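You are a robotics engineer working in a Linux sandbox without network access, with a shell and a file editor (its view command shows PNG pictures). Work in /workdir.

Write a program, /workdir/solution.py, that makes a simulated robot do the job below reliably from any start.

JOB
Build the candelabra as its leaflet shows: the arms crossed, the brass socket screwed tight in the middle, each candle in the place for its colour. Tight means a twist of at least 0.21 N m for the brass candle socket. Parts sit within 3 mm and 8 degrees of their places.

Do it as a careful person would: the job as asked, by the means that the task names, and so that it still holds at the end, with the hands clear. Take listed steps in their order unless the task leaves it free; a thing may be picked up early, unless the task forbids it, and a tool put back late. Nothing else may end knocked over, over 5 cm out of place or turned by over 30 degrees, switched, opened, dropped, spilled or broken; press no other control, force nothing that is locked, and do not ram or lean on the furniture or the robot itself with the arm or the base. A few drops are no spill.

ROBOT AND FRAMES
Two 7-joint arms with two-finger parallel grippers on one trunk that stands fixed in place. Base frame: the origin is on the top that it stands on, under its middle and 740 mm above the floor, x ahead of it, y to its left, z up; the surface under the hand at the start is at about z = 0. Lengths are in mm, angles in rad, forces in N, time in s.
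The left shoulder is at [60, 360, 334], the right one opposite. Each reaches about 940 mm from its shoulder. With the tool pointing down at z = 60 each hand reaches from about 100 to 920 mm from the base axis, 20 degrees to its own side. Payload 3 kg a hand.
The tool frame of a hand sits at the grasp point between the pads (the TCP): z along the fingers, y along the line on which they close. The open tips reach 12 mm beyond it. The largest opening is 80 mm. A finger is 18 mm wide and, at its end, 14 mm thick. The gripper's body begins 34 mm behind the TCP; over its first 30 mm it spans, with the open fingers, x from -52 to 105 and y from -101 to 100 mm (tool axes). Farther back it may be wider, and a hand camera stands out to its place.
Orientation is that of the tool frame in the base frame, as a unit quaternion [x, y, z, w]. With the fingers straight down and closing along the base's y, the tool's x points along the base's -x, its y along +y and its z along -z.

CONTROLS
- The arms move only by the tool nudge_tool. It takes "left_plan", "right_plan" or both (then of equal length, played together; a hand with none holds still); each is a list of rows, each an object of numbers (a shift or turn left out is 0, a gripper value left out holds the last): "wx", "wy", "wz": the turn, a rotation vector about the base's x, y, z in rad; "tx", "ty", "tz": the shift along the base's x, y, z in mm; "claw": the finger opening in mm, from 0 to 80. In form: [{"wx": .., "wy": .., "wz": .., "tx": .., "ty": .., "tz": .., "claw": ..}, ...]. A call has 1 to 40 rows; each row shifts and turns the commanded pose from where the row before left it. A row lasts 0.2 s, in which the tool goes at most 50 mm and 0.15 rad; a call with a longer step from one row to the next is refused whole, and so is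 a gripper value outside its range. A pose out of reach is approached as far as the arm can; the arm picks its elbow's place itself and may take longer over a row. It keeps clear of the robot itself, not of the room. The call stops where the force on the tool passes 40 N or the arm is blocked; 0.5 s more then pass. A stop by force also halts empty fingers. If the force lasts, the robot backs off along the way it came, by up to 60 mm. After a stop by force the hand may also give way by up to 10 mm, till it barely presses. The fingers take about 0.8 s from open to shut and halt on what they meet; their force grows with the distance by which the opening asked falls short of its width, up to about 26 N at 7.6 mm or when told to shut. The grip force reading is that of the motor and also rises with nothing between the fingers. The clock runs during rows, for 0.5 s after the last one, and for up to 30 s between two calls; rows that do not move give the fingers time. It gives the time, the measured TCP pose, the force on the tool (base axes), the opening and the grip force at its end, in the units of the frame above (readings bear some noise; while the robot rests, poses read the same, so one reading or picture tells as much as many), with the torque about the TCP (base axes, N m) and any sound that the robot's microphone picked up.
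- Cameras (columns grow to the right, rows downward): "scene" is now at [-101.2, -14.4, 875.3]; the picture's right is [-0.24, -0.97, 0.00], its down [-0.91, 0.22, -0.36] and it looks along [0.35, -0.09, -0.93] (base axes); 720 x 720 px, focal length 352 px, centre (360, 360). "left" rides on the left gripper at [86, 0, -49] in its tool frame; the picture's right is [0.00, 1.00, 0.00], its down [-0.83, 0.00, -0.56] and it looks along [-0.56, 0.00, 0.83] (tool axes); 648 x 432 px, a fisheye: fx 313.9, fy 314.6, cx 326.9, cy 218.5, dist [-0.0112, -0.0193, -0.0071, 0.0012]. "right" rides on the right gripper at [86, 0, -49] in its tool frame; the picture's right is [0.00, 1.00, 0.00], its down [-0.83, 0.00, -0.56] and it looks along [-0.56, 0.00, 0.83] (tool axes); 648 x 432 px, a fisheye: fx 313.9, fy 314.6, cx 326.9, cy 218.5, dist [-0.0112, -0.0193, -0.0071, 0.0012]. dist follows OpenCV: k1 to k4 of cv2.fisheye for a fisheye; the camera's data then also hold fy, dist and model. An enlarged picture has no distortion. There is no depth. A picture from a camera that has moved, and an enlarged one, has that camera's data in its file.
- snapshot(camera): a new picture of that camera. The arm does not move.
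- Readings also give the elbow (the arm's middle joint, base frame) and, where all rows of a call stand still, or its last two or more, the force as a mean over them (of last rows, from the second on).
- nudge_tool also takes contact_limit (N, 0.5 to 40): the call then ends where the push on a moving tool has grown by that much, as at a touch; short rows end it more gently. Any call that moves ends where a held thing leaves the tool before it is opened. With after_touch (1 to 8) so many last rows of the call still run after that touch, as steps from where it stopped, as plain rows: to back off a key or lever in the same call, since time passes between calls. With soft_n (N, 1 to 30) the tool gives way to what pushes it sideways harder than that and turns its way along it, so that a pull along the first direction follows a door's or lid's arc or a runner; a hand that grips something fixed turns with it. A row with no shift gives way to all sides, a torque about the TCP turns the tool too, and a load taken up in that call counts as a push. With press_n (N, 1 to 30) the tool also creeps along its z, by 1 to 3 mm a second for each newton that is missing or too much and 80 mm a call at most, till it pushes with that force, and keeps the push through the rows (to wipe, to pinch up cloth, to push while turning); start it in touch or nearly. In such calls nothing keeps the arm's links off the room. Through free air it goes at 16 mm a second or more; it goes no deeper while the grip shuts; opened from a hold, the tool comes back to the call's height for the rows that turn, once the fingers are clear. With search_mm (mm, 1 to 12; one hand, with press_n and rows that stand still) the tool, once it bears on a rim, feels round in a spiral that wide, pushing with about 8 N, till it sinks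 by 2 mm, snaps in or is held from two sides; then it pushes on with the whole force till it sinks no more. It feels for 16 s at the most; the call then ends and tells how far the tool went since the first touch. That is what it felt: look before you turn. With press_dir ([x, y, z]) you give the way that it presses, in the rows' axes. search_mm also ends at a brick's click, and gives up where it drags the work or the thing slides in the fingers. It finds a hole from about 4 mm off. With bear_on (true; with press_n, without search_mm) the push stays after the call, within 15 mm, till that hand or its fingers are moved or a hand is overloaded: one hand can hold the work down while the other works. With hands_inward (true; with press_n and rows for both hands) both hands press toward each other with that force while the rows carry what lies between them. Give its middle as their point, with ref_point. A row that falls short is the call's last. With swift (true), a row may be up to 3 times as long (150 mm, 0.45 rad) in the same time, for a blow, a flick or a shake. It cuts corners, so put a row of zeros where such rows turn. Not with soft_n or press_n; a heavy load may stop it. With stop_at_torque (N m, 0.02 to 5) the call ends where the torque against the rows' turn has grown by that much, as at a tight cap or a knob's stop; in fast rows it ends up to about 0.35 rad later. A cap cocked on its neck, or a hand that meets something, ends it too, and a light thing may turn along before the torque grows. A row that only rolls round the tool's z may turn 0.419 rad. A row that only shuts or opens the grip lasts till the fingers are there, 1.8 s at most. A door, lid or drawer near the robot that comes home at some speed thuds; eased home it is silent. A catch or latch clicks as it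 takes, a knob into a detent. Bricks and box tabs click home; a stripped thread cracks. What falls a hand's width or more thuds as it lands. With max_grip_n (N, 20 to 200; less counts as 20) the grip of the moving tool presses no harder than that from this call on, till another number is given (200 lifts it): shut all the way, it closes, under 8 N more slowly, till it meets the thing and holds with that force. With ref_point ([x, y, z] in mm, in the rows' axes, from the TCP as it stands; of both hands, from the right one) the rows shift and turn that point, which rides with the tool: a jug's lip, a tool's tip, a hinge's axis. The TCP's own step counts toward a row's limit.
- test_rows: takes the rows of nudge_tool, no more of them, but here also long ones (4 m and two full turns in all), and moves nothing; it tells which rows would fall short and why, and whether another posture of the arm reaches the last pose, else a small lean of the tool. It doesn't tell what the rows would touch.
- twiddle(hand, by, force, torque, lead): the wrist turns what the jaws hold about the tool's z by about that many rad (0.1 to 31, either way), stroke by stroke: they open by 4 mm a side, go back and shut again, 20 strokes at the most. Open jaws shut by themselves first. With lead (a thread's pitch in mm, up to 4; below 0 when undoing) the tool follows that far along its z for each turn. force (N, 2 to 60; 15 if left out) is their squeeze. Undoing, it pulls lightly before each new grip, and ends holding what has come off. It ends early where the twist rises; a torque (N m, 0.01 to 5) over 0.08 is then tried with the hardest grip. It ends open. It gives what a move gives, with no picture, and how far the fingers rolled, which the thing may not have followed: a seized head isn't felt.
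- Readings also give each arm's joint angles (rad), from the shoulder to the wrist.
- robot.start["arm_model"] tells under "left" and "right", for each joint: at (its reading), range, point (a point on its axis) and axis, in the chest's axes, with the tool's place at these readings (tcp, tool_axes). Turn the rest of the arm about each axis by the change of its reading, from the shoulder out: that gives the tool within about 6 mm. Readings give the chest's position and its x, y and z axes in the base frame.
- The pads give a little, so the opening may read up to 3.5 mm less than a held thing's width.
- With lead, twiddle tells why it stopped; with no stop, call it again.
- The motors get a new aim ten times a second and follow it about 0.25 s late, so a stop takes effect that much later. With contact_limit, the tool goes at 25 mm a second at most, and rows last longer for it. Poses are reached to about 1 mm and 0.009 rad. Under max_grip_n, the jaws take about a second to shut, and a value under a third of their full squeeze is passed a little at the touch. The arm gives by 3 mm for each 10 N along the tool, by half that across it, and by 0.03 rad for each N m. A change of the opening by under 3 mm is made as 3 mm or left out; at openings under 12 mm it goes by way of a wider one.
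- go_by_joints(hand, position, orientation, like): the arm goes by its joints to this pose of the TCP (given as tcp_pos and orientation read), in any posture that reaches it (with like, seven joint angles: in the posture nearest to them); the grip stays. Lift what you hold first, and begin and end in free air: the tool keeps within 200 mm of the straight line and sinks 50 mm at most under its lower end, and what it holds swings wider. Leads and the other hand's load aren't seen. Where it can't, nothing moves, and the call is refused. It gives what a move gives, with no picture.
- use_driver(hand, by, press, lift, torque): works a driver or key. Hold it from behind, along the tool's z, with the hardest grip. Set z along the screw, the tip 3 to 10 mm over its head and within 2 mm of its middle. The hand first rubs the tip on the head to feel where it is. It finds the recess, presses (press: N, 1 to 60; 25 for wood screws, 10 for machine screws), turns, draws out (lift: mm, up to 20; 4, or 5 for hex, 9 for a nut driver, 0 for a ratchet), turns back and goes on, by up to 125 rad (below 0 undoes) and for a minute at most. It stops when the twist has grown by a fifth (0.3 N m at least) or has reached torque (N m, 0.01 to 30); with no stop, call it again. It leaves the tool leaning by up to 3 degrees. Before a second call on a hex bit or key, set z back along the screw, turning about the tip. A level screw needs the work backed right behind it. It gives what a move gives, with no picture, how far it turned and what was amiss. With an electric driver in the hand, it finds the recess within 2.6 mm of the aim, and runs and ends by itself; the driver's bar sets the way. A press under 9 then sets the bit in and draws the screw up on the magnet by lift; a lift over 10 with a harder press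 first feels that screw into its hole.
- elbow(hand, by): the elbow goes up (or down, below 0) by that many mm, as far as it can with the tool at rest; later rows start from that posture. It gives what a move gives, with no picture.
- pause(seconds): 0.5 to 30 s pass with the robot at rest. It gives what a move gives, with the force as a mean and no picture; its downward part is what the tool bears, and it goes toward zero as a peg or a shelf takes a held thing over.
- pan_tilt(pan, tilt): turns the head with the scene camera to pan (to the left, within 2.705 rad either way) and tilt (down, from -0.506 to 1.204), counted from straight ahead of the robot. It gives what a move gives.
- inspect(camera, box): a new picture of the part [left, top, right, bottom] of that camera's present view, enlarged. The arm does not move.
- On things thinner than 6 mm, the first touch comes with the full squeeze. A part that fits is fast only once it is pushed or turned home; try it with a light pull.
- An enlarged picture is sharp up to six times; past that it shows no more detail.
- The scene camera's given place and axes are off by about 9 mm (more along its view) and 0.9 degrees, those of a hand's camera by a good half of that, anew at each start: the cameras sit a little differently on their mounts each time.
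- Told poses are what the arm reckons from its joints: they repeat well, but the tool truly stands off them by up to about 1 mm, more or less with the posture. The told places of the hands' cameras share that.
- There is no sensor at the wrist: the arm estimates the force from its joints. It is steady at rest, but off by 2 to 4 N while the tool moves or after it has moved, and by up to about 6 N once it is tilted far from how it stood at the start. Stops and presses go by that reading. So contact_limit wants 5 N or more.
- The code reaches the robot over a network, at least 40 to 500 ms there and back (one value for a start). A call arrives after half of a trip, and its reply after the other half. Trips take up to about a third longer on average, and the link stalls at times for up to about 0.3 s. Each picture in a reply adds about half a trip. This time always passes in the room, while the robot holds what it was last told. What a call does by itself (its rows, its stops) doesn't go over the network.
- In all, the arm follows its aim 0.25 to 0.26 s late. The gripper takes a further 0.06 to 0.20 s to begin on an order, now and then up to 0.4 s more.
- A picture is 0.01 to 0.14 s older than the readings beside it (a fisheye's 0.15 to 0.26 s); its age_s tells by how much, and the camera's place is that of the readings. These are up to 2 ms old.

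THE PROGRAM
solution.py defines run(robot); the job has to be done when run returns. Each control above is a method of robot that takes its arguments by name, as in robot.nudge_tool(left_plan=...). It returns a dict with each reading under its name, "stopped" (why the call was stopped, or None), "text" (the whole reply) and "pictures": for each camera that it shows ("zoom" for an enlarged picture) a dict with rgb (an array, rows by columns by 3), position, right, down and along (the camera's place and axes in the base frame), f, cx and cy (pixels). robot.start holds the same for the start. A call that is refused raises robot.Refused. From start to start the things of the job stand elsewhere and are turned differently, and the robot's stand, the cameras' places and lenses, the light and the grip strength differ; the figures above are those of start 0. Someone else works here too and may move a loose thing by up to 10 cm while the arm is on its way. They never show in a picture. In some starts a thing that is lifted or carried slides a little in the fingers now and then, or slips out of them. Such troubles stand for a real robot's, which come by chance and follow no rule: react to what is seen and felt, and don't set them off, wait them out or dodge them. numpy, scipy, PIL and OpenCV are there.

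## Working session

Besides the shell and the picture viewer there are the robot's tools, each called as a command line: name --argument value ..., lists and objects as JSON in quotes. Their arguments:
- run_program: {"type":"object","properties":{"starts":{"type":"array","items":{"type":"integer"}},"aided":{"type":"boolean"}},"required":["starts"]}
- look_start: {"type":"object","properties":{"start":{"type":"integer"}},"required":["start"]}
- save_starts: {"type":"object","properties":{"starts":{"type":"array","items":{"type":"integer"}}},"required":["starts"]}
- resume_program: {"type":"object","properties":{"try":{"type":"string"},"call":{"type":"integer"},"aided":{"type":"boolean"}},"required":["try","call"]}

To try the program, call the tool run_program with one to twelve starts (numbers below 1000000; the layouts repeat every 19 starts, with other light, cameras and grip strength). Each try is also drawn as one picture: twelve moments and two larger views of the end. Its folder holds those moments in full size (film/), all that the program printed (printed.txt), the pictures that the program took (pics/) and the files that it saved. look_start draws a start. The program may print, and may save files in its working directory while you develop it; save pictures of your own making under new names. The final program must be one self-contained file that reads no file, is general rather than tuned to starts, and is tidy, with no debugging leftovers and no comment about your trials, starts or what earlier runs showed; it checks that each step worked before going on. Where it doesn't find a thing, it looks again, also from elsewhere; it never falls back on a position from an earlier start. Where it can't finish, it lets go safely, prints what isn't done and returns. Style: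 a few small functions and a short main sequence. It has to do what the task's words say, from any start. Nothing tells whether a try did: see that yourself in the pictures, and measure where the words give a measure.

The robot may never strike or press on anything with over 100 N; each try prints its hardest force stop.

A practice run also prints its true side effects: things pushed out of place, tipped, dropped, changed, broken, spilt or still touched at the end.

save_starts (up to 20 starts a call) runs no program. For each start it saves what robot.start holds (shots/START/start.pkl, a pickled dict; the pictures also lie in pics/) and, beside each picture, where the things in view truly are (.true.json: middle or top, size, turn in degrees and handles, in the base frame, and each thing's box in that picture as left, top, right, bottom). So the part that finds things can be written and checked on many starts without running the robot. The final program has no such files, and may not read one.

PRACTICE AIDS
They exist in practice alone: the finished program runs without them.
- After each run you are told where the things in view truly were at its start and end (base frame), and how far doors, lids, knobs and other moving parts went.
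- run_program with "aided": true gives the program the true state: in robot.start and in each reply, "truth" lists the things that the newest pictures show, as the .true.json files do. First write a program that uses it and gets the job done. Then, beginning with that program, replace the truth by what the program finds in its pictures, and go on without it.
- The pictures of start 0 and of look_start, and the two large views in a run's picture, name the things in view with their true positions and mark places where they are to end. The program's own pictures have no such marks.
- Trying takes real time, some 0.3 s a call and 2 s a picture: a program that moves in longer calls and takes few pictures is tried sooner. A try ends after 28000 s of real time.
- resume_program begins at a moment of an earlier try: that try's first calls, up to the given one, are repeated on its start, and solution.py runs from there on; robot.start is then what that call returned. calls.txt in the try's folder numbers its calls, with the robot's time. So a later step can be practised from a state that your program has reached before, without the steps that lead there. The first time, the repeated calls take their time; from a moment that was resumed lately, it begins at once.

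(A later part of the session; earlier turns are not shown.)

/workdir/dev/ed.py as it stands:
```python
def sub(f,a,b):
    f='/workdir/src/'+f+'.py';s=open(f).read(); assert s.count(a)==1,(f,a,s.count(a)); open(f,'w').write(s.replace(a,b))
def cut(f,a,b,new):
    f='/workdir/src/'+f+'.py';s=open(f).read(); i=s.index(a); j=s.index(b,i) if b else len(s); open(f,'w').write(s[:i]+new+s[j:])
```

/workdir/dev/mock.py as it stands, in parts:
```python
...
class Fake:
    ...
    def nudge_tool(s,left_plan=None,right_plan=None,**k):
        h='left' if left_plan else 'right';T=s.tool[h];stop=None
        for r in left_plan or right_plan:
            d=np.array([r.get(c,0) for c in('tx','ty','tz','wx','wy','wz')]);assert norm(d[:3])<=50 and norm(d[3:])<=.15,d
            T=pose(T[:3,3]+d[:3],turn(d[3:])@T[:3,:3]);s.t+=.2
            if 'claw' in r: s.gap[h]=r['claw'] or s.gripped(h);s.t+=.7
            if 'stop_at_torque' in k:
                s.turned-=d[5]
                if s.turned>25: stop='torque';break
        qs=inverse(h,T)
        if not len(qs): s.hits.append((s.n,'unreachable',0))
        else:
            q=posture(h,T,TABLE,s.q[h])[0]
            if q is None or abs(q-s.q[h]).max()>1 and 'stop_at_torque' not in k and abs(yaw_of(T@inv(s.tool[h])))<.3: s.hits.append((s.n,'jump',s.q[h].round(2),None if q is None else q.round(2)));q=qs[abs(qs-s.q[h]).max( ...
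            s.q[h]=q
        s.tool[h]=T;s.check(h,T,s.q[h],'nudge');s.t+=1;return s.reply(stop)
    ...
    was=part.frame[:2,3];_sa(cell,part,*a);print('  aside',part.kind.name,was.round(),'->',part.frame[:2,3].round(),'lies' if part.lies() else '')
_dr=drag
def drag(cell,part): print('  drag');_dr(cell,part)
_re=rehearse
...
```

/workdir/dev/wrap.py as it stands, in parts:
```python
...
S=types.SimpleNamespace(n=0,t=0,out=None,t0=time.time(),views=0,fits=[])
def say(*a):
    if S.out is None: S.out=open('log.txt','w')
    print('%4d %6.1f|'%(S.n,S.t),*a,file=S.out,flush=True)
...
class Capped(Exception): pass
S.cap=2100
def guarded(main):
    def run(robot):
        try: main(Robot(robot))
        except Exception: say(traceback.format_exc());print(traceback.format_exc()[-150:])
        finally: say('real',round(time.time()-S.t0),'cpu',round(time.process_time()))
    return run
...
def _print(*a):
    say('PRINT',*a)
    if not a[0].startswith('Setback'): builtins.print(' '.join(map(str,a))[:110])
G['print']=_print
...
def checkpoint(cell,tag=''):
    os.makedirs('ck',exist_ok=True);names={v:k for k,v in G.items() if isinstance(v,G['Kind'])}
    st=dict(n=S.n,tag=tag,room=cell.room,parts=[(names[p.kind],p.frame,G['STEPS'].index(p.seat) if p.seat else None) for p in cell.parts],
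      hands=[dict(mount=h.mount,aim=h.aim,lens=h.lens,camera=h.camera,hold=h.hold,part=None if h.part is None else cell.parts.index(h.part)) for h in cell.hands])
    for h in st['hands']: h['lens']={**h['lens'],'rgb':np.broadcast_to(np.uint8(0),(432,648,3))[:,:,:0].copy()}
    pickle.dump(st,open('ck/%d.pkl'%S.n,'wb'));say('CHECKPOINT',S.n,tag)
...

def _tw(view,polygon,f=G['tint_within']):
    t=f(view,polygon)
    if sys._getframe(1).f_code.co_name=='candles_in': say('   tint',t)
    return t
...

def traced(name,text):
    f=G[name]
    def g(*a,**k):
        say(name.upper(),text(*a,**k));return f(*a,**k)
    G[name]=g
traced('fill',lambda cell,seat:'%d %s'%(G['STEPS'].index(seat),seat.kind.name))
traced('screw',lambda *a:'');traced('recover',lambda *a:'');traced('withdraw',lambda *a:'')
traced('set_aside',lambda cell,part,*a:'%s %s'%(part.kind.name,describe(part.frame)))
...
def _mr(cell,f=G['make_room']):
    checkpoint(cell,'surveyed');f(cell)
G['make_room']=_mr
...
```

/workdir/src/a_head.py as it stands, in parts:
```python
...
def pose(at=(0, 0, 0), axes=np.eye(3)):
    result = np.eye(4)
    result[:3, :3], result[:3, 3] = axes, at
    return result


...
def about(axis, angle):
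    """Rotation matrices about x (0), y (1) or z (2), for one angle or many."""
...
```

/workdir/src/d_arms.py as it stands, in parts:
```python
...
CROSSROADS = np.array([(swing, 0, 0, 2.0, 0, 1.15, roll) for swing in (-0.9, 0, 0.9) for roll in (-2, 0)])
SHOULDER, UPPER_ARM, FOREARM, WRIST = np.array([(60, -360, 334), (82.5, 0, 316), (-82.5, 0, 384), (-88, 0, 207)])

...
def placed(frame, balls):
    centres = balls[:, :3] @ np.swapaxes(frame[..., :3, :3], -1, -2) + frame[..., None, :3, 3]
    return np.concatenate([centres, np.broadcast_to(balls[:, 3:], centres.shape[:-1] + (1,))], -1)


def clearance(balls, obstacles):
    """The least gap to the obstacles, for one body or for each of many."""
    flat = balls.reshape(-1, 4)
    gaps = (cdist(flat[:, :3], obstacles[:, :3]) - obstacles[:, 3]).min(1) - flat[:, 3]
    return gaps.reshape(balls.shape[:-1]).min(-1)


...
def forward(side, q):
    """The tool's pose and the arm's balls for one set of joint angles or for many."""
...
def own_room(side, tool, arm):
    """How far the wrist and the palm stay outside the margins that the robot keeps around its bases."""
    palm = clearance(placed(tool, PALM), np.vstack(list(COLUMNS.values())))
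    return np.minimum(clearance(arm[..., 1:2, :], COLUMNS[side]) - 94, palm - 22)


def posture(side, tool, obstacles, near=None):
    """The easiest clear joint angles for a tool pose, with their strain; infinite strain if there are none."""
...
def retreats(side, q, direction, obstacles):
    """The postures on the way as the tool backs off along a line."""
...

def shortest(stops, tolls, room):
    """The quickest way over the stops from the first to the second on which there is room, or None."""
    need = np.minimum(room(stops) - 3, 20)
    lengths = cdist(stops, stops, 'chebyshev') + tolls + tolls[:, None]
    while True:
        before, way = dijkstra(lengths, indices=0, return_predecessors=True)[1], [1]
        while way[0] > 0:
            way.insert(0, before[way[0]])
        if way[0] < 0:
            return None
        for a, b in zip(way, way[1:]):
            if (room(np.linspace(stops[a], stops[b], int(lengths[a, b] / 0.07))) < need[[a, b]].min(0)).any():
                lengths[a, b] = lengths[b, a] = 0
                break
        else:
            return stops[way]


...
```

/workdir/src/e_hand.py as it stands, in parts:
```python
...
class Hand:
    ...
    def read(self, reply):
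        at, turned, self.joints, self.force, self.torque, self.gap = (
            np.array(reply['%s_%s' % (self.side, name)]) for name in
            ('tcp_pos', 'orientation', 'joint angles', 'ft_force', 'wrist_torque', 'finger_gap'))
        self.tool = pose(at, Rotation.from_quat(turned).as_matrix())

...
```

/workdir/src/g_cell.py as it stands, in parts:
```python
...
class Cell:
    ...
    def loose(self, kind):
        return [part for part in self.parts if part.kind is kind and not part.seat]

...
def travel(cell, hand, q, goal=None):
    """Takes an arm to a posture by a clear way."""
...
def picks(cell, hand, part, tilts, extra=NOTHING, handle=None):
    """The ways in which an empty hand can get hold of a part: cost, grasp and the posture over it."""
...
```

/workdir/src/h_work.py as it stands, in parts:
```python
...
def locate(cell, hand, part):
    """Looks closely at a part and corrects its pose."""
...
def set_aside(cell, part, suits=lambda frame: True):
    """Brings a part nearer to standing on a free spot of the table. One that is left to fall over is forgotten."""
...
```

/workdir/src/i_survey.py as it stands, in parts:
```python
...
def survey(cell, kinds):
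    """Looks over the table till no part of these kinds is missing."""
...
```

```bash
cd /workdir/dev; python - <<'E'
from ed import *
cut('d_arms',"def shortest(",None,'''def shortest(stops, tolls, room, margin):
    """The quickest way over the stops from the first to the second that keeps the margin where it can, or None."""
    need = np.minimum(room(stops) - 3, margin)
    lengths = cdist(stops, stops, 'chebyshev') + tolls + tolls[:, None]
    while True:
        before, way = dijkstra(lengths, indices=0, return_predecessors=True)[1], [1]
        while way[0] > 0:
            way.insert(0, before[way[0]])
        if way[0] < 0:
            return None
        for a, b in zip(way, way[1:]):
            if (room(np.linspace(stops[a], stops[b], int(lengths[a, b] / 0.07))) < need[[a, b]].min(0)).any():
                lengths[a, b] = lengths[b, a] = 0
                break
        else:
            return stops[way]


def route(side, start, goal, obstacles, load):
    """A clear way between two postures, as postures between which the joints go straight, or None."""
    def room(q):
        tool, arm = forward(side, q)
        body = np.concatenate([arm, placed(tool, np.vstack([PALM, load]))], -2)
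        return np.concatenate([clearance(body[..., None, :], obstacles), own_room(side, tool, arm)[..., None] + 10], -1)

    chance, usual = np.random.default_rng(0), [start, goal, *CROSSROADS[room(CROSSROADS).min(1) > 8]]
    for margin, directions in zip((20, 15, 10, 5), RETREATS):
        usual += [q for end, direction in product((start, goal), directions)
                  for q in retreats(side, end, direction, obstacles) if room(q).min() > 4]
        detours = np.clip(chance.choice(usual, 60) + chance.normal(0, 0.4, (60, 7)), LOWEST + 0.2, HIGHEST - 0.2)
        stops = np.vstack([usual, detours[room(detours).min(1) > 25]])
        way = shortest(stops, np.where(np.arange(len(stops)) < len(usual), 0.3, 1.5), room, margin)
        if way is not None:
            return way
''')
sub('d_arms',"SHOULDER, UPPER_ARM,","RETREATS = np.array([[(0, 0, 4), (4, 0, 3)], [(3, 3, 3), (3, -3, 3)], [(0, 4, 3), (0, -4, 3)], [(2, 0, 4), (4, 0, 1)]])\nSHOULDER, UPPER_ARM,")
s=open('mock.py').read()
s=s.replace("q=posture(h,T,TABLE,s.q[h])[0]\n","q=posture(h,T,np.vstack([TABLE,TRUNK]),s.q[h])[0]\n")
s=s.replace("_dr=drag\n","_tr=travel\ndef travel(cell,hand,q,goal=None):\n    try: _tr(cell,hand,q,goal)\n    except Setback: print('  travel failed',sys._getframe(1).f_code.co_name,hand.side,hand.tool[:3,3],hand.joints,q);raise\n_dr=drag\n")
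open('mock.py','w').write(s)
E
pkill -f mock.py; export OMP_NUM_THREADS=1 OPENBLAS_NUM_THREADS=1
(timeout 560 python -u mock.py 019_start36 019_start19 > m1.txt 2>&1 &) ; timeout 560 python -u mock.py 019_start32 019_start29 019_start27 > m2.txt 2>&1; sleep 20; cat m1.txt m2.txt
```

```text
== 019_start36
  rehearse [155. -64.] 0.0 inf
  rehearse [155. -64.] 1.57 5.35
  rehearse [250. -80.] 0.0 3.26
  rehearse [250. 100.] 0.0 2.5
  aside foot [155. -64.] -> [250. 100.] 
  rehearse [250. 100.] 0.52 3.36
  rehearse [250. 100.] 2.09 2.82
  aside long bead [166. 248.] -> [190. -80.] 
  aside round bead [186. 185.] -> [450.  20.] 
  aside drip pan [ 197. -289.] -> [ 270. -100.] 
  drag
  aside brass socket [314.  16.] -> [414. -84.] lies
  aside brass socket [414. -84.] -> [250. -23.] lies
  aside brass socket [250. -23.] -> [390. -40.] 
  travel failed put_on left [ 66.4  123.42  59.  ] [ 2.09  0.27 -0.78  2.77 -2.32 -0.26  1.03] [ 0.04 -0.88  1.    2.85  0.84  1.06 -0.23]
Setback: no clear way for the left arm
  travel failed park left [ 66.4  123.42  59.  ] [ 2.09  0.27 -0.78  2.77 -2.32 -0.26  1.03] [-0.95 -0.5   0.    2.35  0.    0.3   0.  ]
Setback: no clear way for the left arm
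  aside long arm [ 66. 123.] -> [170. -40.] 
  stroke ('right', np.float64(-2.88), np.float64(4.8))
  aside drip pan [ 253. -455.] -> [ 310. -140.] 
   l2.5 l2.7 r1.7 l3.8 r4.9 r1.3 r0.5 r3.2 l1.4 l3.8 r4.1 r3.1 l1.3 l2.6 r3.4 r1.4 r1.1 r1.2 r1.6 r1.0
   sim 1347 s, calls 515, oracle 122, cpu 160 s
      hits
== 019_start19
  rehearse [ 366. -228.] -0.0 1.27
  rehearse [ 366. -228.] 1.57 1.08
  aside drip pan [ 204. -336.] -> [230. -80.] 
  aside drip pan [  86. -488.] -> [210.  80.] 
  aside brass socket [350. 339.] -> [430. 400.] 
  aside silver socket [ 220. -442.] -> [290.  60.] 
  stroke ('left', np.float64(-2.88), np.float64(4.5))
  aside drip pan [ 285. -602.] -> [ 210. -100.] 
  aside silver socket [ 331. -404.] -> [ 210. -100.] 
   r2.3 l1.0 l0.3 l1.3 l0.8 l0.5 l0.9 l0.3 l3.0 l1.8 r2.4 r1.2 l2.4 l0.9 r2.1 l1.8 l1.0 l0.9 l0.3 l1.0
   sim 1169 s, calls 448, oracle 110, cpu 35 s
      hits
      (16, 'nudge', -8, array([ 205., -336.,   61.]), [], 2)
      (17, 'joints', -8, array([ 205., -336.,   61.]), [], 2)
== 019_start32
  rehearse [ 144. -104.] -0.0 inf
  rehearse [ 144. -104.] 1.57 inf
  rehearse [350. 400.] 0.0 inf
  rehearse [430. 400.] 0.0 inf
  rehearse [ 210. -140.] 0.0 3.6
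  rehearse [510. 400.] 0.0 inf
  rehearse [390. -60.] 0.0 1.22
  aside foot [ 144. -104.] -> [390. -60.] 
  rehearse [390. -60.] 0.52 0.96
  rehearse [390. -60.] 2.09 1.05
  aside round bead [287. -62.] -> [210. -20.] 
  aside drip pan [ 332. -156.] -> [ 410. -360.] 
  aside drip pan [ 411. -162.] -> [430. 360.] 
  aside brass socket [173.  72.] -> [370. 302.] lies
  aside brass socket [370. 302.] -> [350. 300.] 
  aside silver socket [ 367. -437.] -> [ 350. -400.] 
  stroke ('left', np.float64(-2.88), np.float64(4.7))
   r0.2 r2.8 r0.8 r0.3 l3.0 l0.8 r0.8 r2.2 r3.6 r3.6 r3.9 l1.0 l1.0 r1.7 r3.1 r1.2 r0.5 r0.7 l0.9 l0.6
   sim 1180 s, calls 455, oracle 111, cpu 56 s
      hits
== 019_start29
  rehearse [ 195. -192.] 0.0 inf
  rehearse [ 195. -192.] 1.57 inf
  rehearse [ 270. -140.] 0.0 1.26
  aside foot [ 195. -192.] -> [ 270. -140.] 
  rehearse [ 270. -140.] 0.26 1.4
  rehearse [ 270. -140.] 1.83 1.84
  drag
  aside drip pan [  92. -465.] -> [ 192. -565.] 
  aside brass socket [542.  17.] -> [550. 300.] 
  aside silver socket [ 320. -211.] -> [550. -80.] 
  stroke ('left', np.float64(-2.88), np.float64(4.5))
  aside drip pan [ 192. -565.] -> [290.  80.] 
  aside silver socket [ 264. -412.] -> [270.  80.] 
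   l0.3 r4.3 l1.6 l0.7 r3.6 l0.8 l0.3 r1.8 l3.0 l4.1 l2.3 l0.5 l1.3 r2.0 l1.8 l1.6 l1.7 l1.2 l0.6 l1.4
   sim 1193 s, calls 453, oracle 117, cpu 47 s
      hits
== 019_start27
  rehearse [168.  55.] 0.0 inf
  rehearse [168.  55.] 1.57 3.09
  aside long bead [165. 295.] -> [470. 400.] 
  aside round bead [ 6. 89.] -> [310. -80.] 
  aside short arm [249. 160.] -> [510. 280.] 
  aside brass collar [118. 113.] -> [370. -20.] 
  aside drip pan [ 85. -65.] -> [ 290. -160.] 
  aside brass socket [227. 326.] -> [470. 200.] 
  stroke ('right', np.float64(-2.88), np.float64(5.5))
   l2.5 r2.5 r2.6 l3.2 l2.7 l2.3 r2.1 r3.5 l4.9 l5.9 r4.8 r1.9 l2.3 l3.5 l1.5 r2.3 l6.2 r0.9 r1.2 r2.2
   sim 1295 s, calls 490, oracle 117, cpu 97 s
      hits
```

```bash
cd /workdir/dev; python - <<'E'
s=open('wrap.py').read()
a=s.index("def _tw(");b=s.index("def traced(")
s=s[:a]+s[b:]
s=s.replace("    checkpoint(cell,'surveyed');f(cell)","    if not cell.site_ready: checkpoint(cell,'surveyed')\n    f(cell)")
s=s.replace("traced('screw',","traced('drag',lambda cell,part:part.kind.name);traced('topple',lambda cell,part:part.kind.name)\ndef _rc(cell,f=G['recover']):\n    checkpoint(cell,'recover');f(cell)\nG['recover']=_rc\ntraced('screw',")
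s=s.replace("        finally: say(","        finally: print('sim %d setbacks %d'%(S.t,S.setbacks));say(")
s=s.replace("    if not a[0].startswith('Setback'): builtins","    if a[0].startswith('Setback'): S.setbacks+=1\n    else: builtins")
s=s.replace("S.cap=2100","S.cap=2200;S.setbacks=0")
open('wrap.py','w').write(s)
E
cat > ../solution.py <<'E'
import sys,os; sys.path.insert(0,'/workdir/dev')
os.environ['OMP_NUM_THREADS']=os.environ['OPENBLAS_NUM_THREADS']='1'
import wrap; from wrap import say,describe,checkpoint
globals().update({k:v for k,v in wrap.G.items() if not k.startswith('__') and k!='print'})
K=int(os.getcwd().split('start')[-1])%19
G=wrap.G
FLIP=pose((0,0,9),about(0,np.pi))
def flip_pan(cell):
    pan=min(cell.loose(PAN),key=lambda p:min([c for h in cell.hands for c,_,_ in picks(cell,h,p,[-0.9,0.6])]+[99]))
    def loc(cell,hand,part):
        part.frame=part.frame@FLIP
        try: locate(cell,hand,part)
        finally: part.frame=part.frame@FLIP
    G['locate']=loc;pan.frame=pan.frame@FLIP;say('INJECT flip')
    try: set_aside(cell,pan)
    finally:
        G['locate']=locate
        if pan in cell.parts: cell.parts.remove(pan)
    survey(cell,KINDS);say('INJECT done')
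def mr(cell,f=G['make_room'],done=[]):
    if not done:
        done.append(1);flip_pan(cell)
    f(cell)
if K in(0,2,5): G['make_room']=mr
run=wrap.guarded(wrap.G['run'])
E
cd /workdir; mkdir -p /tmp/x_start0; cd /tmp/x_start0; python -c "exec(open('/workdir/solution.py').read()); print(run)"
```

```text
<function guarded.<locals>.run at 0x7fb449e72840>
```

run_program --starts '[38,39,40,41,42,43,44,45,46,47,48,49]'

```text
start 38: the program ran to its end; ended at 1472 s after 1019 calls; force stops 0; side effects: none; picture: runs/021_start38/film.png
truly, at the start (base frame, mm): candelabra foot middle [365.0, -228.0, 67.0], turned -72.0 degrees; long wooden bead middle [294.0, 277.0, 17.0], turned -40.0 degrees; long candle arm middle [254.0, 0.0, 13.0], turned -6.0 degrees; round wooden bead middle [251.0, -154.0, 13.0], turned 72.0 degrees; short candle arm middle [567.0, 180.0, 13.0], turned -128.0 degrees; brass collar middle [514.0, -45.0, 6.0], turned -167.0 degrees; drip pan middle [179.0, -148.0, 5.0], turned 23.0 degrees; drip pan middle [204.0, -335.0, 5.0], turned 81.0 degrees; silver candle socket middle [576.0, -143.0, 20.0], turned 11.0 degrees; drip pan middle [285.0, -600.0, 5.0], turned 72.0 degrees; silver candle socket middle [429.0, -392.0, 20.0], turned -42.0 degrees; silver candle socket middle [331.0, -403.0, 20.0], turned 121.0 degrees; drip pan middle [177.0, -228.0, 5.0], turned -89.0 degrees; silver candle socket middle [220.0, -441.0, 20.0], turned 13.0 degrees; red dinner candle middle [452.0, 149.0, 50.0], turned -97.0 degrees; cream dinner candle middle [464.0, 240.0, 50.0], turned -97.0 degrees
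truly, at the end (base frame, mm): candelabra foot middle [366.0, -229.0, 67.0], turned -72.0 degrees; long wooden bead middle [366.0, -228.0, 47.0], turned -120.0 degrees; long candle arm middle [366.0, -229.0, 76.0], turned -78.0 degrees; round wooden bead middle [366.0, -229.0, 86.0], turned 38.0 degrees; short candle arm middle [365.0, -229.0, 111.0], turned -167.0 degrees; brass collar middle [366.0, -228.0, 114.0], turned 143.0 degrees; drip pan middle [365.0, -228.0, 124.0], turned 18.0 degrees; drip pan middle [387.0, -326.0, 77.0], turned 79.0 degrees; silver candle socket middle [386.0, -326.0, 96.0], turned 23.0 degrees; drip pan middle [432.0, -214.0, 112.0], turned 39.0 degrees; silver candle socket middle [432.0, -213.0, 131.0], turned -45.0 degrees; drip pan middle [344.0, -131.0, 77.0], turned 74.0 degrees; silver candle socket middle [299.0, -243.0, 131.0], turned 58.0 degrees; drip pan middle [299.0, -244.0, 112.0], turned 118.0 degrees; silver candle socket middle [345.0, -130.0, 96.0], turned 70.0 degrees; red dinner candle middle [452.0, 149.0, 50.0], turned -97.0 degrees
Not done (gave up after twelve tries): red candle, cream candle, cream candle, orange candle, orange candle
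sim 1472 setbacks 14

start 39: the program ran to its end; ended at 1543 s after 1205 calls; force stops 0; side effects: none; picture: runs/021_start39/film.png
truly, at the start (base frame, mm): candelabra foot middle [407.0, 101.0, 67.0], turned 93.0 degrees; long wooden bead middle [133.0, 183.0, 17.0], turned -16.0 degrees; long candle arm middle [179.0, 511.0, 13.0], turned 127.0 degrees; round wooden bead middle [354.0, 332.0, 13.0], turned -71.0 degrees; short candle arm middle [302.0, 474.0, 13.0], turned 95.0 degrees; brass collar middle [278.0, 296.0, 6.0], turned -131.0 degrees; drip pan middle [278.0, 65.0, 5.0], turned -89.0 degrees; drip pan middle [385.0, -33.0, 5.0], turned -79.0 degrees; silver candle socket middle [245.0, 241.0, 20.0], turned -89.0 degrees; drip pan middle [77.0, 74.0, 5.0], turned -98.0 degrees; silver candle socket middle [340.0, -98.0, 20.0], turned 57.0 degrees; drip pan middle [171.0, 60.0, 5.0], turned 158.0 degrees; silver candle socket middle [145.0, -118.0, 20.0], turned -47.0 degrees; drip pan middle [285.0, -172.0, 5.0], turned -156.0 degrees; silver candle socket middle [267.0, -255.0, 20.0], turned -140.0 degrees; red dinner candle middle [420.0, 511.0, 50.0], turned -93.0 degrees
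truly, at the end (base frame, mm): candelabra foot middle [407.0, 101.0, 67.0], turned 93.0 degrees; long wooden bead middle [407.0, 101.0, 47.0], turned -58.0 degrees; long candle arm middle [406.0, 101.0, 76.0], turned 91.0 degrees; round wooden bead middle [407.0, 101.0, 86.0], turned 94.0 degrees; short candle arm middle [407.0, 101.0, 111.0], turned 3.0 degrees; brass collar middle [406.0, 101.0, 114.0], turned -157.0 degrees; drip pan middle [406.0, 101.0, 124.0], turned -89.0 degrees; drip pan middle [338.0, 98.0, 112.0], turned -32.0 degrees; silver candle socket middle [339.0, 98.0, 131.0], turned -145.0 degrees; drip pan middle [475.0, 104.0, 112.0], turned -65.0 degrees; silver candle socket middle [404.0, 201.0, 96.0], turned 73.0 degrees; drip pan middle [408.0, 1.0, 77.0], turned 84.0 degrees; silver candle socket middle [475.0, 104.0, 131.0], turned 31.0 degrees; drip pan middle [405.0, 201.0, 77.0], turned -155.0 degrees; silver candle socket middle [408.0, 1.0, 96.0], turned -110.0 degrees; red dinner candle middle [406.0, 101.0, 186.0], turned -162.0 degrees
sim 1542 setbacks 13

start 40: the program ran to its end; ended at 2200 s after 1326 calls; force stops 0; side effects: none; picture: runs/021_start40/film.png
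truly, at the start (base frame, mm): candelabra foot middle [361.0, 15.0, 67.0], turned -72.0 degrees; long wooden bead middle [320.0, 259.0, 17.0], turned 73.0 degrees; long candle arm middle [220.0, 166.0, 13.0], turned -70.0 degrees; round wooden bead middle [471.0, 466.0, 13.0], turned 156.0 degrees; short candle arm middle [574.0, 236.0, 13.0], turned -101.0 degrees; drip pan middle [337.0, 183.0, 5.0], turned 59.0 degrees; drip pan middle [372.0, -367.0, 5.0], turned 177.0 degrees; silver candle socket middle [544.0, 60.0, 20.0], turned -82.0 degrees; drip pan middle [76.0, -180.0, 5.0], turned 46.0 degrees; silver candle socket middle [297.0, -170.0, 20.0], turned -38.0 degrees; drip pan middle [160.0, 1.0, 5.0], turned -96.0 degrees; silver candle socket middle [279.0, -250.0, 20.0], turned 140.0 degrees; drip pan middle [155.0, -91.0, 5.0], turned -85.0 degrees; silver candle socket middle [291.0, -304.0, 20.0], turned 171.0 degrees; red dinner candle middle [440.0, 250.0, 50.0], turned -83.0 degrees; cream dinner candle middle [429.0, 342.0, 50.0], turned -83.0 degrees
truly, at the end (base frame, mm): candelabra foot middle [368.0, 29.0, 67.0], turned -85.0 degrees; long wooden bead middle [367.0, 29.0, 47.0], turned 61.0 degrees; long candle arm middle [367.0, 30.0, 76.0], turned -175.0 degrees; round wooden bead middle [368.0, 29.0, 86.0], turned 126.0 degrees; short candle arm middle [368.0, 29.0, 111.0], turned 91.0 degrees; drip pan middle [268.0, 21.0, 77.0], turned 22.0 degrees; drip pan middle [368.0, 29.0, 124.0], turned 175.0 degrees; silver candle socket middle [368.0, -39.0, 131.0], turned 22.0 degrees; drip pan middle [369.0, -39.0, 112.0], turned 106.0 degrees; silver candle socket middle [467.0, 38.0, 96.0], turned -47.0 degrees; drip pan middle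 [367.0, 97.0, 112.0], turned -166.0 degrees; silver candle socket middle [267.0, 21.0, 96.0], turned -139.0 degrees; drip pan middle [467.0, 38.0, 77.0], turned -70.0 degrees; silver candle socket middle [366.0, 97.0, 131.0], turned -143.0 degrees; red dinner candle middle [570.0, 257.0, 45.0], turned -150.0 degrees; cream dinner candle middle [429.0, 342.0, 50.0], turned -83.0 degrees
, control)(**arguments)
  File "/workdir/dev/wrap.py", line 16, in call
    if S.t>S.cap: raise Capped()
                  ^^^^^^^^^^^^^^
wrap.Capped

sim 2200 setbacks 15

start 41: the program ran to its end; ended at 2202 s after 1279 calls; force stops 1, the hardest at 40 N; side effects: none; picture: runs/021_start41/film.png
truly, at the start (base frame, mm): candelabra foot middle [220.0, 60.0, 67.0], turned 41.0 degrees; long wooden bead middle [568.0, 483.0, 17.0], turned -45.0 degrees; long candle arm middle [167.0, 333.0, 13.0], turned -100.0 degrees; round wooden bead middle [623.0, 391.0, 13.0], turned 2.0 degrees; short candle arm middle [288.0, 239.0, 13.0], turned 57.0 degrees; brass collar middle [374.0, 447.0, 6.0], turned 157.0 degrees; drip pan middle [336.0, -378.0, 5.0], turned 172.0 degrees; drip pan middle [348.0, -37.0, 5.0], turned 154.0 degrees; silver candle socket middle [423.0, 8.0, 20.0], turned -30.0 degrees; drip pan middle [518.0, 63.0, 5.0], turned -38.0 degrees; silver candle socket middle [363.0, -218.0, 20.0], turned 36.0 degrees; drip pan middle [147.0, -100.0, 5.0], turned 179.0 degrees; silver candle socket middle [213.0, -297.0, 20.0], turned 75.0 degrees; drip pan middle [109.0, -233.0, 5.0], turned -85.0 degrees; silver candle socket middle [460.0, -253.0, 20.0], turned -161.0 degrees; red dinner candle middle [459.0, 307.0, 50.0], turned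 -88.0 degrees
truly, at the end (base frame, mm): candelabra foot middle [220.0, 61.0, 67.0], turned 41.0 degrees; long wooden bead middle [220.0, 61.0, 47.0], turned -83.0 degrees; long candle arm middle [220.0, 61.0, 76.0], turned 37.0 degrees; round wooden bead middle [221.0, 61.0, 86.0], turned 7.0 degrees; short candle arm middle [220.0, 61.0, 111.0], turned 126.0 degrees; drip pan middle [179.0, 116.0, 112.0], turned -122.0 degrees; drip pan middle [220.0, 61.0, 124.0], turned -114.0 degrees; silver candle socket middle [300.0, 121.0, 96.0], turned 22.0 degrees; drip pan middle [300.0, 122.0, 77.0], turned 104.0 degrees; silver candle socket middle [363.0, -218.0, 20.0], turned 36.0 degrees; drip pan middle [260.0, 7.0, 112.0], turned -40.0 degrees; silver candle socket middle [410.0, -160.0, 20.0], turned 120.0 degrees; drip pan middle [140.0, 2.0, 77.0], turned 116.0 degrees; silver candle socket middle [485.0, -283.0, 13.0], turned -148.0 degrees; red dinner candle middle [459.0, 307.0, 50.0], turned -88.0 degrees; cream dinner candle middle [456.0, 398.0, 50.0], turned -88.0 degrees
, control)(**arguments)
  File "/workdir/dev/wrap.py", line 16, in call
    if S.t>S.cap: raise Capped()
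                  ^^^^^^^^^^^^^^
wrap.Capped

sim 2202 setbacks 12

start 42: the program ran to its end; ended at 1489 s after 1047 calls; force stops 0; side effects: none; picture: runs/021_start42/film.png
truly, at the start (base frame, mm): candelabra foot middle [546.0, -77.0, 67.0], turned 93.0 degrees; long wooden bead middle [566.0, 175.0, 17.0], turned -135.0 degrees; long candle arm middle [173.0, 4.0, 13.0], turned -83.0 degrees; round wooden bead middle [200.0, -154.0, 13.0], turned -93.0 degrees; short candle arm middle [320.0, 298.0, 13.0], turned 99.0 degrees; brass collar middle [393.0, 304.0, 6.0], turned 145.0 degrees; drip pan middle [263.0, -22.0, 5.0], turned 30.0 degrees; drip pan middle [281.0, -383.0, 5.0], turned 166.0 degrees; silver candle socket middle [279.0, -118.0, 20.0], turned -169.0 degrees; drip pan middle [204.0, -549.0, 5.0], turned 16.0 degrees; silver candle socket middle [324.0, -308.0, 20.0], turned -177.0 degrees; drip pan middle [408.0, -172.0, 5.0], turned 102.0 degrees; silver candle socket middle [438.0, -377.0, 20.0], turned 24.0 degrees; drip pan middle [396.0, -444.0, 5.0], turned 119.0 degrees; silver candle socket middle [294.0, -517.0, 20.0], turned 74.0 degrees; red dinner candle middle [411.0, 82.0, 50.0], turned -108.0 degrees
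truly, at the end (base frame, mm): candelabra foot middle [463.0, 398.0, 67.0], turned 178.0 degrees; long wooden bead middle [463.0, 398.0, 47.0], turned -93.0 degrees; long candle arm middle [463.0, 398.0, 76.0], turned 86.0 degrees; round wooden bead middle [463.0, 398.0, 86.0], turned -65.0 degrees; short candle arm middle [463.0, 398.0, 111.0], turned -3.0 degrees; drip pan middle [470.0, 498.0, 77.0], turned -19.0 degrees; drip pan middle [395.0, 401.0, 112.0], turned 165.0 degrees; silver candle socket middle [469.0, 498.0, 96.0], turned -168.0 degrees; drip pan middle [457.0, 298.0, 77.0], turned -78.0 degrees; silver candle socket middle [456.0, 298.0, 96.0], turned -46.0 degrees; drip pan middle [463.0, 398.0, 124.0], turned 172.0 degrees; silver candle socket middle [531.0, 394.0, 131.0], turned 141.0 degrees; drip pan middle [531.0, 394.0, 112.0], turned 164.0 degrees; silver candle socket middle [395.0, 401.0, 131.0], turned -156.0 degrees; red dinner candle middle [411.0, 82.0, 50.0], turned -108.0 degrees; cream dinner candle middle [439.0, 170.0, 50.0], turned -108.0 degrees
Not done (gave up after twelve tries): red candle, cream candle, cream candle, orange candle, orange candle
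sim 1488 setbacks 13

start 43: the program ran to its end; ended at 2166 s after 1344 calls; force stops 0; side effects: none; picture: runs/021_start43/film.png
truly, at the start (base frame, mm): candelabra foot middle [310.0, -223.0, 67.0], turned 175.0 degrees; long wooden bead middle [397.0, -42.0, 17.0], turned -47.0 degrees; long candle arm middle [204.0, 241.0, 13.0], turned 68.0 degrees; round wooden bead middle [287.0, 18.0, 13.0], turned 27.0 degrees; short candle arm middle [335.0, 203.0, 13.0], turned -89.0 degrees; brass collar middle [536.0, 255.0, 6.0], turned -158.0 degrees; drip pan middle [204.0, 23.0, 5.0], turned 132.0 degrees; drip pan middle [338.0, -337.0, 5.0], turned -38.0 degrees; silver candle socket middle [191.0, -224.0, 20.0], turned 36.0 degrees; drip pan middle [316.0, -493.0, 5.0], turned 88.0 degrees; silver candle socket middle [439.0, -282.0, 20.0], turned 134.0 degrees; drip pan middle [497.0, -77.0, 5.0], turned -148.0 degrees; silver candle socket middle [466.0, -368.0, 20.0], turned -91.0 degrees; drip pan middle [222.0, -62.0, 5.0], turned 103.0 degrees; silver candle socket middle [347.0, -564.0, 20.0], turned 95.0 degrees; red dinner candle middle [464.0, 109.0, 50.0], turned -82.0 degrees
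truly, at the end (base frame, mm): candelabra foot middle [310.0, -223.0, 67.0], turned 176.0 degrees; long wooden bead middle [310.0, -224.0, 47.0], turned -82.0 degrees; long candle arm middle [311.0, -223.0, 76.0], turned -96.0 degrees; round wooden bead middle [310.0, -224.0, 86.0], turned 6.0 degrees; short candle arm middle [311.0, -223.0, 111.0], turned 175.0 degrees; drip pan middle [300.0, -323.0, 77.0], turned 35.0 degrees; drip pan middle [378.0, -229.0, 112.0], turned 2.0 degrees; silver candle socket middle [322.0, -124.0, 96.0], turned -15.0 degrees; drip pan middle [243.0, -218.0, 112.0], turned 79.0 degrees; silver candle socket middle [300.0, -323.0, 96.0], turned 82.0 degrees; drip pan middle [311.0, -224.0, 124.0], turned -140.0 degrees; silver candle socket middle [378.0, -229.0, 131.0], turned -38.0 degrees; drip pan middle [322.0, -124.0, 77.0], turned 33.0 degrees; silver candle socket middle [243.0, -218.0, 131.0], turned 154.0 degrees; red dinner candle middle [464.0, 109.0, 50.0], turned -82.0 degrees; cream dinner candle middle [451.0, 200.0, 50.0], turned -82.0 degrees
Not done (gave up after twelve tries): red candle, cream candle, cream candle, orange candle, orange candle
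sim 2165 setbacks 16

start 44: the program ran to its end; ended at 1696 s after 1197 calls; force stops 0; side effects: none; picture: runs/021_start44/film.png
truly, at the start (base frame, mm): candelabra foot middle [269.0, -85.0, 67.0], turned 73.0 degrees; long wooden bead middle [242.0, 87.0, 17.0], turned -32.0 degrees; long candle arm middle [190.0, 231.0, 13.0], turned -175.0 degrees; round wooden bead middle [610.0, 111.0, 13.0], turned 123.0 degrees; short candle arm middle [540.0, -131.0, 13.0], turned 35.0 degrees; brass collar middle [464.0, 332.0, 6.0], turned 45.0 degrees; drip pan middle [339.0, -196.0, 5.0], turned 179.0 degrees; drip pan middle [263.0, -366.0, 5.0], turned -129.0 degrees; silver candle socket middle [392.0, -56.0, 20.0], turned 21.0 degrees; drip pan middle [174.0, -251.0, 5.0], turned -174.0 degrees; silver candle socket middle [410.0, -411.0, 20.0], turned -6.0 degrees; drip pan middle [339.0, -491.0, 5.0], turned 20.0 degrees; silver candle socket middle [440.0, -474.0, 20.0], turned 134.0 degrees; drip pan middle [309.0, -270.0, 5.0], turned 35.0 degrees; silver candle socket middle [332.0, -636.0, 20.0], turned 59.0 degrees; red dinner candle middle [450.0, 150.0, 50.0], turned -90.0 degrees
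truly, at the end (base frame, mm): candelabra foot middle [269.0, -84.0, 67.0], turned 74.0 degrees; long wooden bead middle [270.0, -84.0, 47.0], turned -58.0 degrees; long candle arm middle [269.0, -84.0, 76.0], turned -103.0 degrees; round wooden bead middle [269.0, -85.0, 86.0], turned 51.0 degrees; short candle arm middle [269.0, -84.0, 111.0], turned -12.0 degrees; drip pan middle [203.0, -69.0, 112.0], turned -178.0 degrees; drip pan middle [336.0, -99.0, 112.0], turned -55.0 degrees; silver candle socket middle [247.0, -181.0, 96.0], turned -52.0 degrees; drip pan middle [291.0, 13.0, 77.0], turned -173.0 degrees; silver candle socket middle [335.0, -98.0, 131.0], turned 25.0 degrees; drip pan middle [270.0, -84.0, 124.0], turned 20.0 degrees; silver candle socket middle [292.0, 13.0, 96.0], turned -164.0 degrees; drip pan middle [247.0, -181.0, 77.0], turned 22.0 degrees; silver candle socket middle [203.0, -69.0, 131.0], turned 123.0 degrees; red dinner candle middle [307.0, 177.0, 45.0], turned -90.0 degrees; cream dinner candle middle [450.0, 242.0, 50.0], turned -90.0 degrees
Not done (gave up after twelve tries): red candle, cream candle, cream candle, orange candle, orange candle
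sim 1695 setbacks 17

start 45: the program ran to its end; ended at 1480 s after 1059 calls; force stops 0; side effects: none; picture: runs/021_start45/film.png
truly, at the start (base frame, mm): candelabra foot middle [365.0, 103.0, 67.0], turned 117.0 degrees; long wooden bead middle [399.0, -33.0, 17.0], turned 132.0 degrees; long candle arm middle [56.0, 178.0, 13.0], turned 138.0 degrees; round wooden bead middle [415.0, 500.0, 13.0], turned 94.0 degrees; short candle arm middle [243.0, 331.0, 13.0], turned -96.0 degrees; brass collar middle [485.0, 72.0, 6.0], turned -79.0 degrees; drip pan middle [123.0, -80.0, 5.0], turned -88.0 degrees; drip pan middle [413.0, -370.0, 5.0], turned -53.0 degrees; silver candle socket middle [475.0, -11.0, 20.0], turned -84.0 degrees; drip pan middle [150.0, -260.0, 5.0], turned 100.0 degrees; silver candle socket middle [321.0, -141.0, 20.0], turned 19.0 degrees; drip pan middle [314.0, -412.0, 5.0], turned 6.0 degrees; silver candle socket middle [332.0, -235.0, 20.0], turned -146.0 degrees; drip pan middle [266.0, -47.0, 5.0], turned -70.0 degrees; silver candle socket middle [338.0, -321.0, 20.0], turned 105.0 degrees; red dinner candle middle [500.0, 339.0, 50.0], turned -92.0 degrees
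truly, at the end (base frame, mm): candelabra foot middle [366.0, 99.0, 67.0], turned 117.0 degrees; long wooden bead middle [365.0, 99.0, 47.0], turned 130.0 degrees; long candle arm middle [366.0, 98.0, 76.0], turned -154.0 degrees; round wooden bead middle [366.0, 99.0, 86.0], turned 89.0 degrees; short candle arm middle [365.0, 99.0, 111.0], turned 116.0 degrees; brass collar middle [365.0, 99.0, 114.0], turned -122.0 degrees; drip pan middle [395.0, 37.0, 112.0], turned 73.0 degrees; drip pan middle [276.0, 54.0, 77.0], turned -26.0 degrees; silver candle socket middle [395.0, 38.0, 131.0], turned -57.0 degrees; drip pan middle [455.0, 142.0, 77.0], turned 127.0 degrees; silver candle socket middle [456.0, 143.0, 96.0], turned 16.0 degrees; drip pan middle [335.0, 160.0, 112.0], turned -28.0 degrees; silver candle socket middle [276.0, 54.0, 96.0], turned -89.0 degrees; drip pan middle [365.0, 99.0, 124.0], turned -41.0 degrees; silver candle socket middle [336.0, 160.0, 131.0], turned 146.0 degrees; red dinner candle middle [366.0, 99.0, 186.0], turned 175.0 degrees
sim 1480 setbacks 10

start 46: the program ran to its end; ended at 1619 s after 1181 calls; force stops 0; side effects: none; picture: runs/021_start46/film.png
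truly, at the start (base frame, mm): candelabra foot middle [239.0, -11.0, 67.0], turned 158.0 degrees; long wooden bead middle [166.0, 294.0, 17.0], turned 45.0 degrees; long candle arm middle [487.0, 60.0, 13.0], turned 66.0 degrees; round wooden bead middle [6.0, 88.0, 13.0], turned 103.0 degrees; short candle arm middle [249.0, 159.0, 13.0], turned -100.0 degrees; brass collar middle [119.0, 113.0, 6.0], turned -41.0 degrees; drip pan middle [86.0, -64.0, 5.0], turned 30.0 degrees; silver candle socket middle [335.0, -234.0, 20.0], turned 179.0 degrees; drip pan middle [230.0, -407.0, 5.0], turned 59.0 degrees; silver candle socket middle [400.0, -282.0, 20.0], turned 79.0 degrees; drip pan middle [137.0, -199.0, 5.0], turned -10.0 degrees; silver candle socket middle [314.0, -312.0, 20.0], turned 87.0 degrees; drip pan middle [231.0, -308.0, 5.0], turned 77.0 degrees; silver candle socket middle [406.0, -425.0, 20.0], turned -135.0 degrees; red dinner candle middle [345.0, 203.0, 50.0], turned -102.0 degrees; cream dinner candle middle [365.0, 293.0, 50.0], turned -102.0 degrees
truly, at the end (base frame, mm): candelabra foot middle [239.0, -10.0, 67.0], turned 157.0 degrees; long wooden bead middle [239.0, -10.0, 47.0], turned -173.0 degrees; long candle arm middle [239.0, -10.0, 76.0], turned -23.0 degrees; round wooden bead middle [239.0, -10.0, 86.0], turned -115.0 degrees; short candle arm middle [238.0, -10.0, 111.0], turned -115.0 degrees; brass collar middle [239.0, -10.0, 114.0], turned -35.0 degrees; drip pan middle [238.0, -10.0, 124.0], turned -94.0 degrees; drip pan middle [267.0, 52.0, 112.0], turned -118.0 degrees; silver candle socket middle [331.0, -49.0, 96.0], turned 155.0 degrees; drip pan middle [210.0, -71.0, 112.0], turned 94.0 degrees; silver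 candle socket middle [267.0, 51.0, 131.0], turned 24.0 degrees; drip pan middle [147.0, 28.0, 77.0], turned 102.0 degrees; silver candle socket middle [147.0, 29.0, 96.0], turned 139.0 degrees; drip pan middle [330.0, -50.0, 77.0], turned 24.0 degrees; silver candle socket middle [210.0, -72.0, 131.0], turned -83.0 degrees; red dinner candle middle [239.0, -10.0, 186.0], turned -130.0 degrees
sim 1618 setbacks 11

start 47: the program ran to its end; ended at 1510 s after 1098 calls; force stops 0; side effects: none; picture: runs/021_start47/film.png
truly, at the start (base frame, mm): candelabra foot middle [196.0, -3.0, 67.0], turned 162.0 degrees; long wooden bead middle [222.0, -129.0, 17.0], turned 122.0 degrees; long candle arm middle [74.0, 171.0, 13.0], turned 145.0 degrees; round wooden bead middle [553.0, 350.0, 13.0], turned -132.0 degrees; short candle arm middle [537.0, 48.0, 13.0], turned -4.0 degrees; brass collar middle [539.0, 123.0, 6.0], turned -4.0 degrees; drip pan middle [153.0, -187.0, 5.0], turned -70.0 degrees; silver candle socket middle [401.0, -134.0, 20.0], turned 19.0 degrees; drip pan middle [305.0, -514.0, 5.0], turned 2.0 degrees; silver candle socket middle [315.0, -333.0, 20.0], turned -65.0 degrees; drip pan middle [229.0, -195.0, 5.0], turned 5.0 degrees; silver candle socket middle [264.0, -277.0, 20.0], turned -119.0 degrees; drip pan middle [320.0, -150.0, 5.0], turned -59.0 degrees; silver candle socket middle [294.0, -391.0, 20.0], turned 39.0 degrees; red dinner candle middle [350.0, 255.0, 50.0], turned -89.0 degrees; cream dinner candle middle [349.0, 347.0, 50.0], turned -89.0 degrees
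truly, at the end (base frame, mm): candelabra foot middle [184.0, -5.0, 67.0], turned 155.0 degrees; long wooden bead middle [184.0, -5.0, 47.0], turned 141.0 degrees; long candle arm middle [184.0, -5.0, 76.0], turned -116.0 degrees; round wooden bead middle [184.0, -4.0, 86.0], turned 125.0 degrees; short candle arm middle [184.0, -5.0, 111.0], turned -26.0 degrees; drip pan middle [141.0, -95.0, 77.0], turned -75.0 degrees; drip pan middle [123.0, 26.0, 112.0], turned -97.0 degrees; silver candle socket middle [228.0, 85.0, 96.0], turned 29.0 degrees; drip pan middle [245.0, -35.0, 112.0], turned 159.0 degrees; silver candle socket middle [123.0, 25.0, 131.0], turned -172.0 degrees; drip pan middle [228.0, 85.0, 77.0], turned -99.0 degrees; silver candle socket middle [140.0, -95.0, 96.0], turned 81.0 degrees; drip pan middle [185.0, -5.0, 124.0], turned -70.0 degrees; silver candle socket middle [246.0, -35.0, 131.0], turned -77.0 degrees; red dinner candle middle [350.0, 255.0, 50.0], turned -89.0 degrees; cream dinner candle middle [349.0, 347.0, 50.0], turned -89.0 degrees
Not done (gave up after twelve tries): red candle, cream candle, cream candle, orange candle, orange candle
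sim 1510 setbacks 13

start 48: the program ran to its end; ended at 954 s after 700 calls; force stops 0; side effects: none; picture: runs/021_start48/film.png
truly, at the start (base frame, mm): candelabra foot middle [196.0, -193.0, 67.0], turned 143.0 degrees; long wooden bead middle [232.0, -58.0, 17.0], turned -106.0 degrees; long candle arm middle [255.0, 130.0, 13.0], turned -90.0 degrees; round wooden bead middle [481.0, -185.0, 13.0], turned -56.0 degrees; short candle arm middle [333.0, 88.0, 13.0], turned -63.0 degrees; brass collar middle [356.0, 287.0, 6.0], turned -176.0 degrees; drip pan middle [147.0, -40.0, 5.0], turned 32.0 degrees; drip pan middle [384.0, -580.0, 5.0], turned -179.0 degrees; silver candle socket middle [453.0, -85.0, 20.0], turned -113.0 degrees; silver candle socket middle [320.0, -213.0, 20.0], turned -158.0 degrees; drip pan middle [390.0, -280.0, 5.0], turned -90.0 degrees; silver candle socket middle [265.0, -413.0, 20.0], turned -157.0 degrees; drip pan middle [408.0, -175.0, 5.0], turned 170.0 degrees; silver candle socket middle [441.0, -491.0, 20.0], turned 79.0 degrees; red dinner candle middle [450.0, 114.0, 50.0], turned -85.0 degrees; cream dinner candle middle [443.0, 205.0, 50.0], turned -85.0 degrees
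truly, at the end (base frame, mm): candelabra foot middle [270.0, -140.0, 67.0], turned 165.0 degrees; long wooden bead middle [232.0, -58.0, 17.0], turned -106.0 degrees; long candle arm middle [255.0, 130.0, 13.0], turned -90.0 degrees; round wooden bead middle [481.0, -185.0, 13.0], turned -56.0 degrees; short candle arm middle [333.0, 88.0, 13.0], turned -63.0 degrees; brass collar middle [356.0, 287.0, 6.0], turned -176.0 degrees; drip pan middle [186.0, 42.0, 5.0], turned 31.0 degrees; drip pan middle [384.0, -580.0, 5.0], turned -179.0 degrees; silver candle socket middle [453.0, -85.0, 20.0], turned -113.0 degrees; silver candle socket middle [320.0, -213.0, 20.0], turned -158.0 degrees; drip pan middle [343.0, -270.0, 5.0], turned -89.0 degrees; silver candle socket middle [265.0, -413.0, 20.0], turned -157.0 degrees; drip pan middle [391.0, -381.0, 5.0], turned 110.0 degrees; silver candle socket middle [441.0, -491.0, 20.0], turned 79.0 degrees; red dinner candle middle [450.0, 114.0, 50.0], turned -85.0 degrees; cream dinner candle middle [443.0, 205.0, 50.0], turned -85.0 degrees
Not done (gave up after twelve tries): long bead, long arm, round bead, short arm, brass collar, drip pan, bra
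sim 954 setbacks 12

start 49: the program ran to its end; ended at 732 s after 534 calls; force stops 0; side effects: none; picture: runs/021_start49/film.png
truly, at the start (base frame, mm): candelabra foot middle [273.0, -45.0, 67.0], turned -3.0 degrees; long wooden bead middle [448.0, 0.0, 17.0], turned 0.0 degrees; long candle arm middle [219.0, 331.0, 13.0], turned -55.0 degrees; round wooden bead middle [555.0, 372.0, 13.0], turned -116.0 degrees; short candle arm middle [140.0, 27.0, 13.0], turned 82.0 degrees; brass collar middle [522.0, 254.0, 6.0], turned -144.0 degrees; drip pan middle [151.0, -164.0, 5.0], turned -72.0 degrees; drip pan middle [251.0, -494.0, 5.0], turned -53.0 degrees; silver candle socket middle [538.0, -62.0, 20.0], turned 92.0 degrees; drip pan middle [190.0, -246.0, 5.0], turned -86.0 degrees; silver candle socket middle [364.0, -290.0, 20.0], turned 55.0 degrees; drip pan middle [421.0, -146.0, 5.0], turned -75.0 degrees; silver candle socket middle [425.0, -363.0, 20.0], turned 126.0 degrees; drip pan middle [339.0, -212.0, 5.0], turned -139.0 degrees; silver candle socket middle [376.0, -433.0, 20.0], turned -83.0 degrees; red dinner candle middle [421.0, 244.0, 50.0], turned -103.0 degrees
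truly, at the end (base frame, mm): candelabra foot middle [273.0, -45.0, 67.0], turned -1.0 degrees; long wooden bead middle [273.0, -45.0, 47.0], turned -53.0 degrees; long candle arm middle [273.0, -45.0, 77.0], turned 95.0 degrees; round wooden bead middle [273.0, -45.0, 86.0], turned -172.0 degrees; short candle arm middle [273.0, -45.0, 111.0], turned -179.0 degrees; drip pan middle [151.0, -164.0, 5.0], turned -72.0 degrees; silver candle socket middle [538.0, -62.0, 20.0], turned 92.0 degrees; drip pan middle [190.0, -246.0, 5.0], turned -86.0 degrees; silver candle socket middle [364.0, -290.0, 20.0], turned 55.0 degrees; drip pan middle [421.0, -146.0, 5.0], turned -75.0 degrees; silver candle socket middle [425.0, -363.0, 20.0], turned 126.0 degrees; drip pan middle [273.0, -44.0, 124.0], turned 151.0 degrees; silver candle socket middle [376.0, -433.0, 20.0], turned -83.0 degrees; red dinner candle middle [421.0, 244.0, 50.0], turned -103.0 degrees; cream dinner candle middle [442.0, 334.0, 50.0], turned -103.0 degrees; cream dinner candle middle [410.0, 200.0, 50.0], turned -103.0 degrees
Not done (gave up after twelve tries): brass socket, drip pan, drip pan, drip pan, drip pan, silver socket, si
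sim 731 setbacks 13
```

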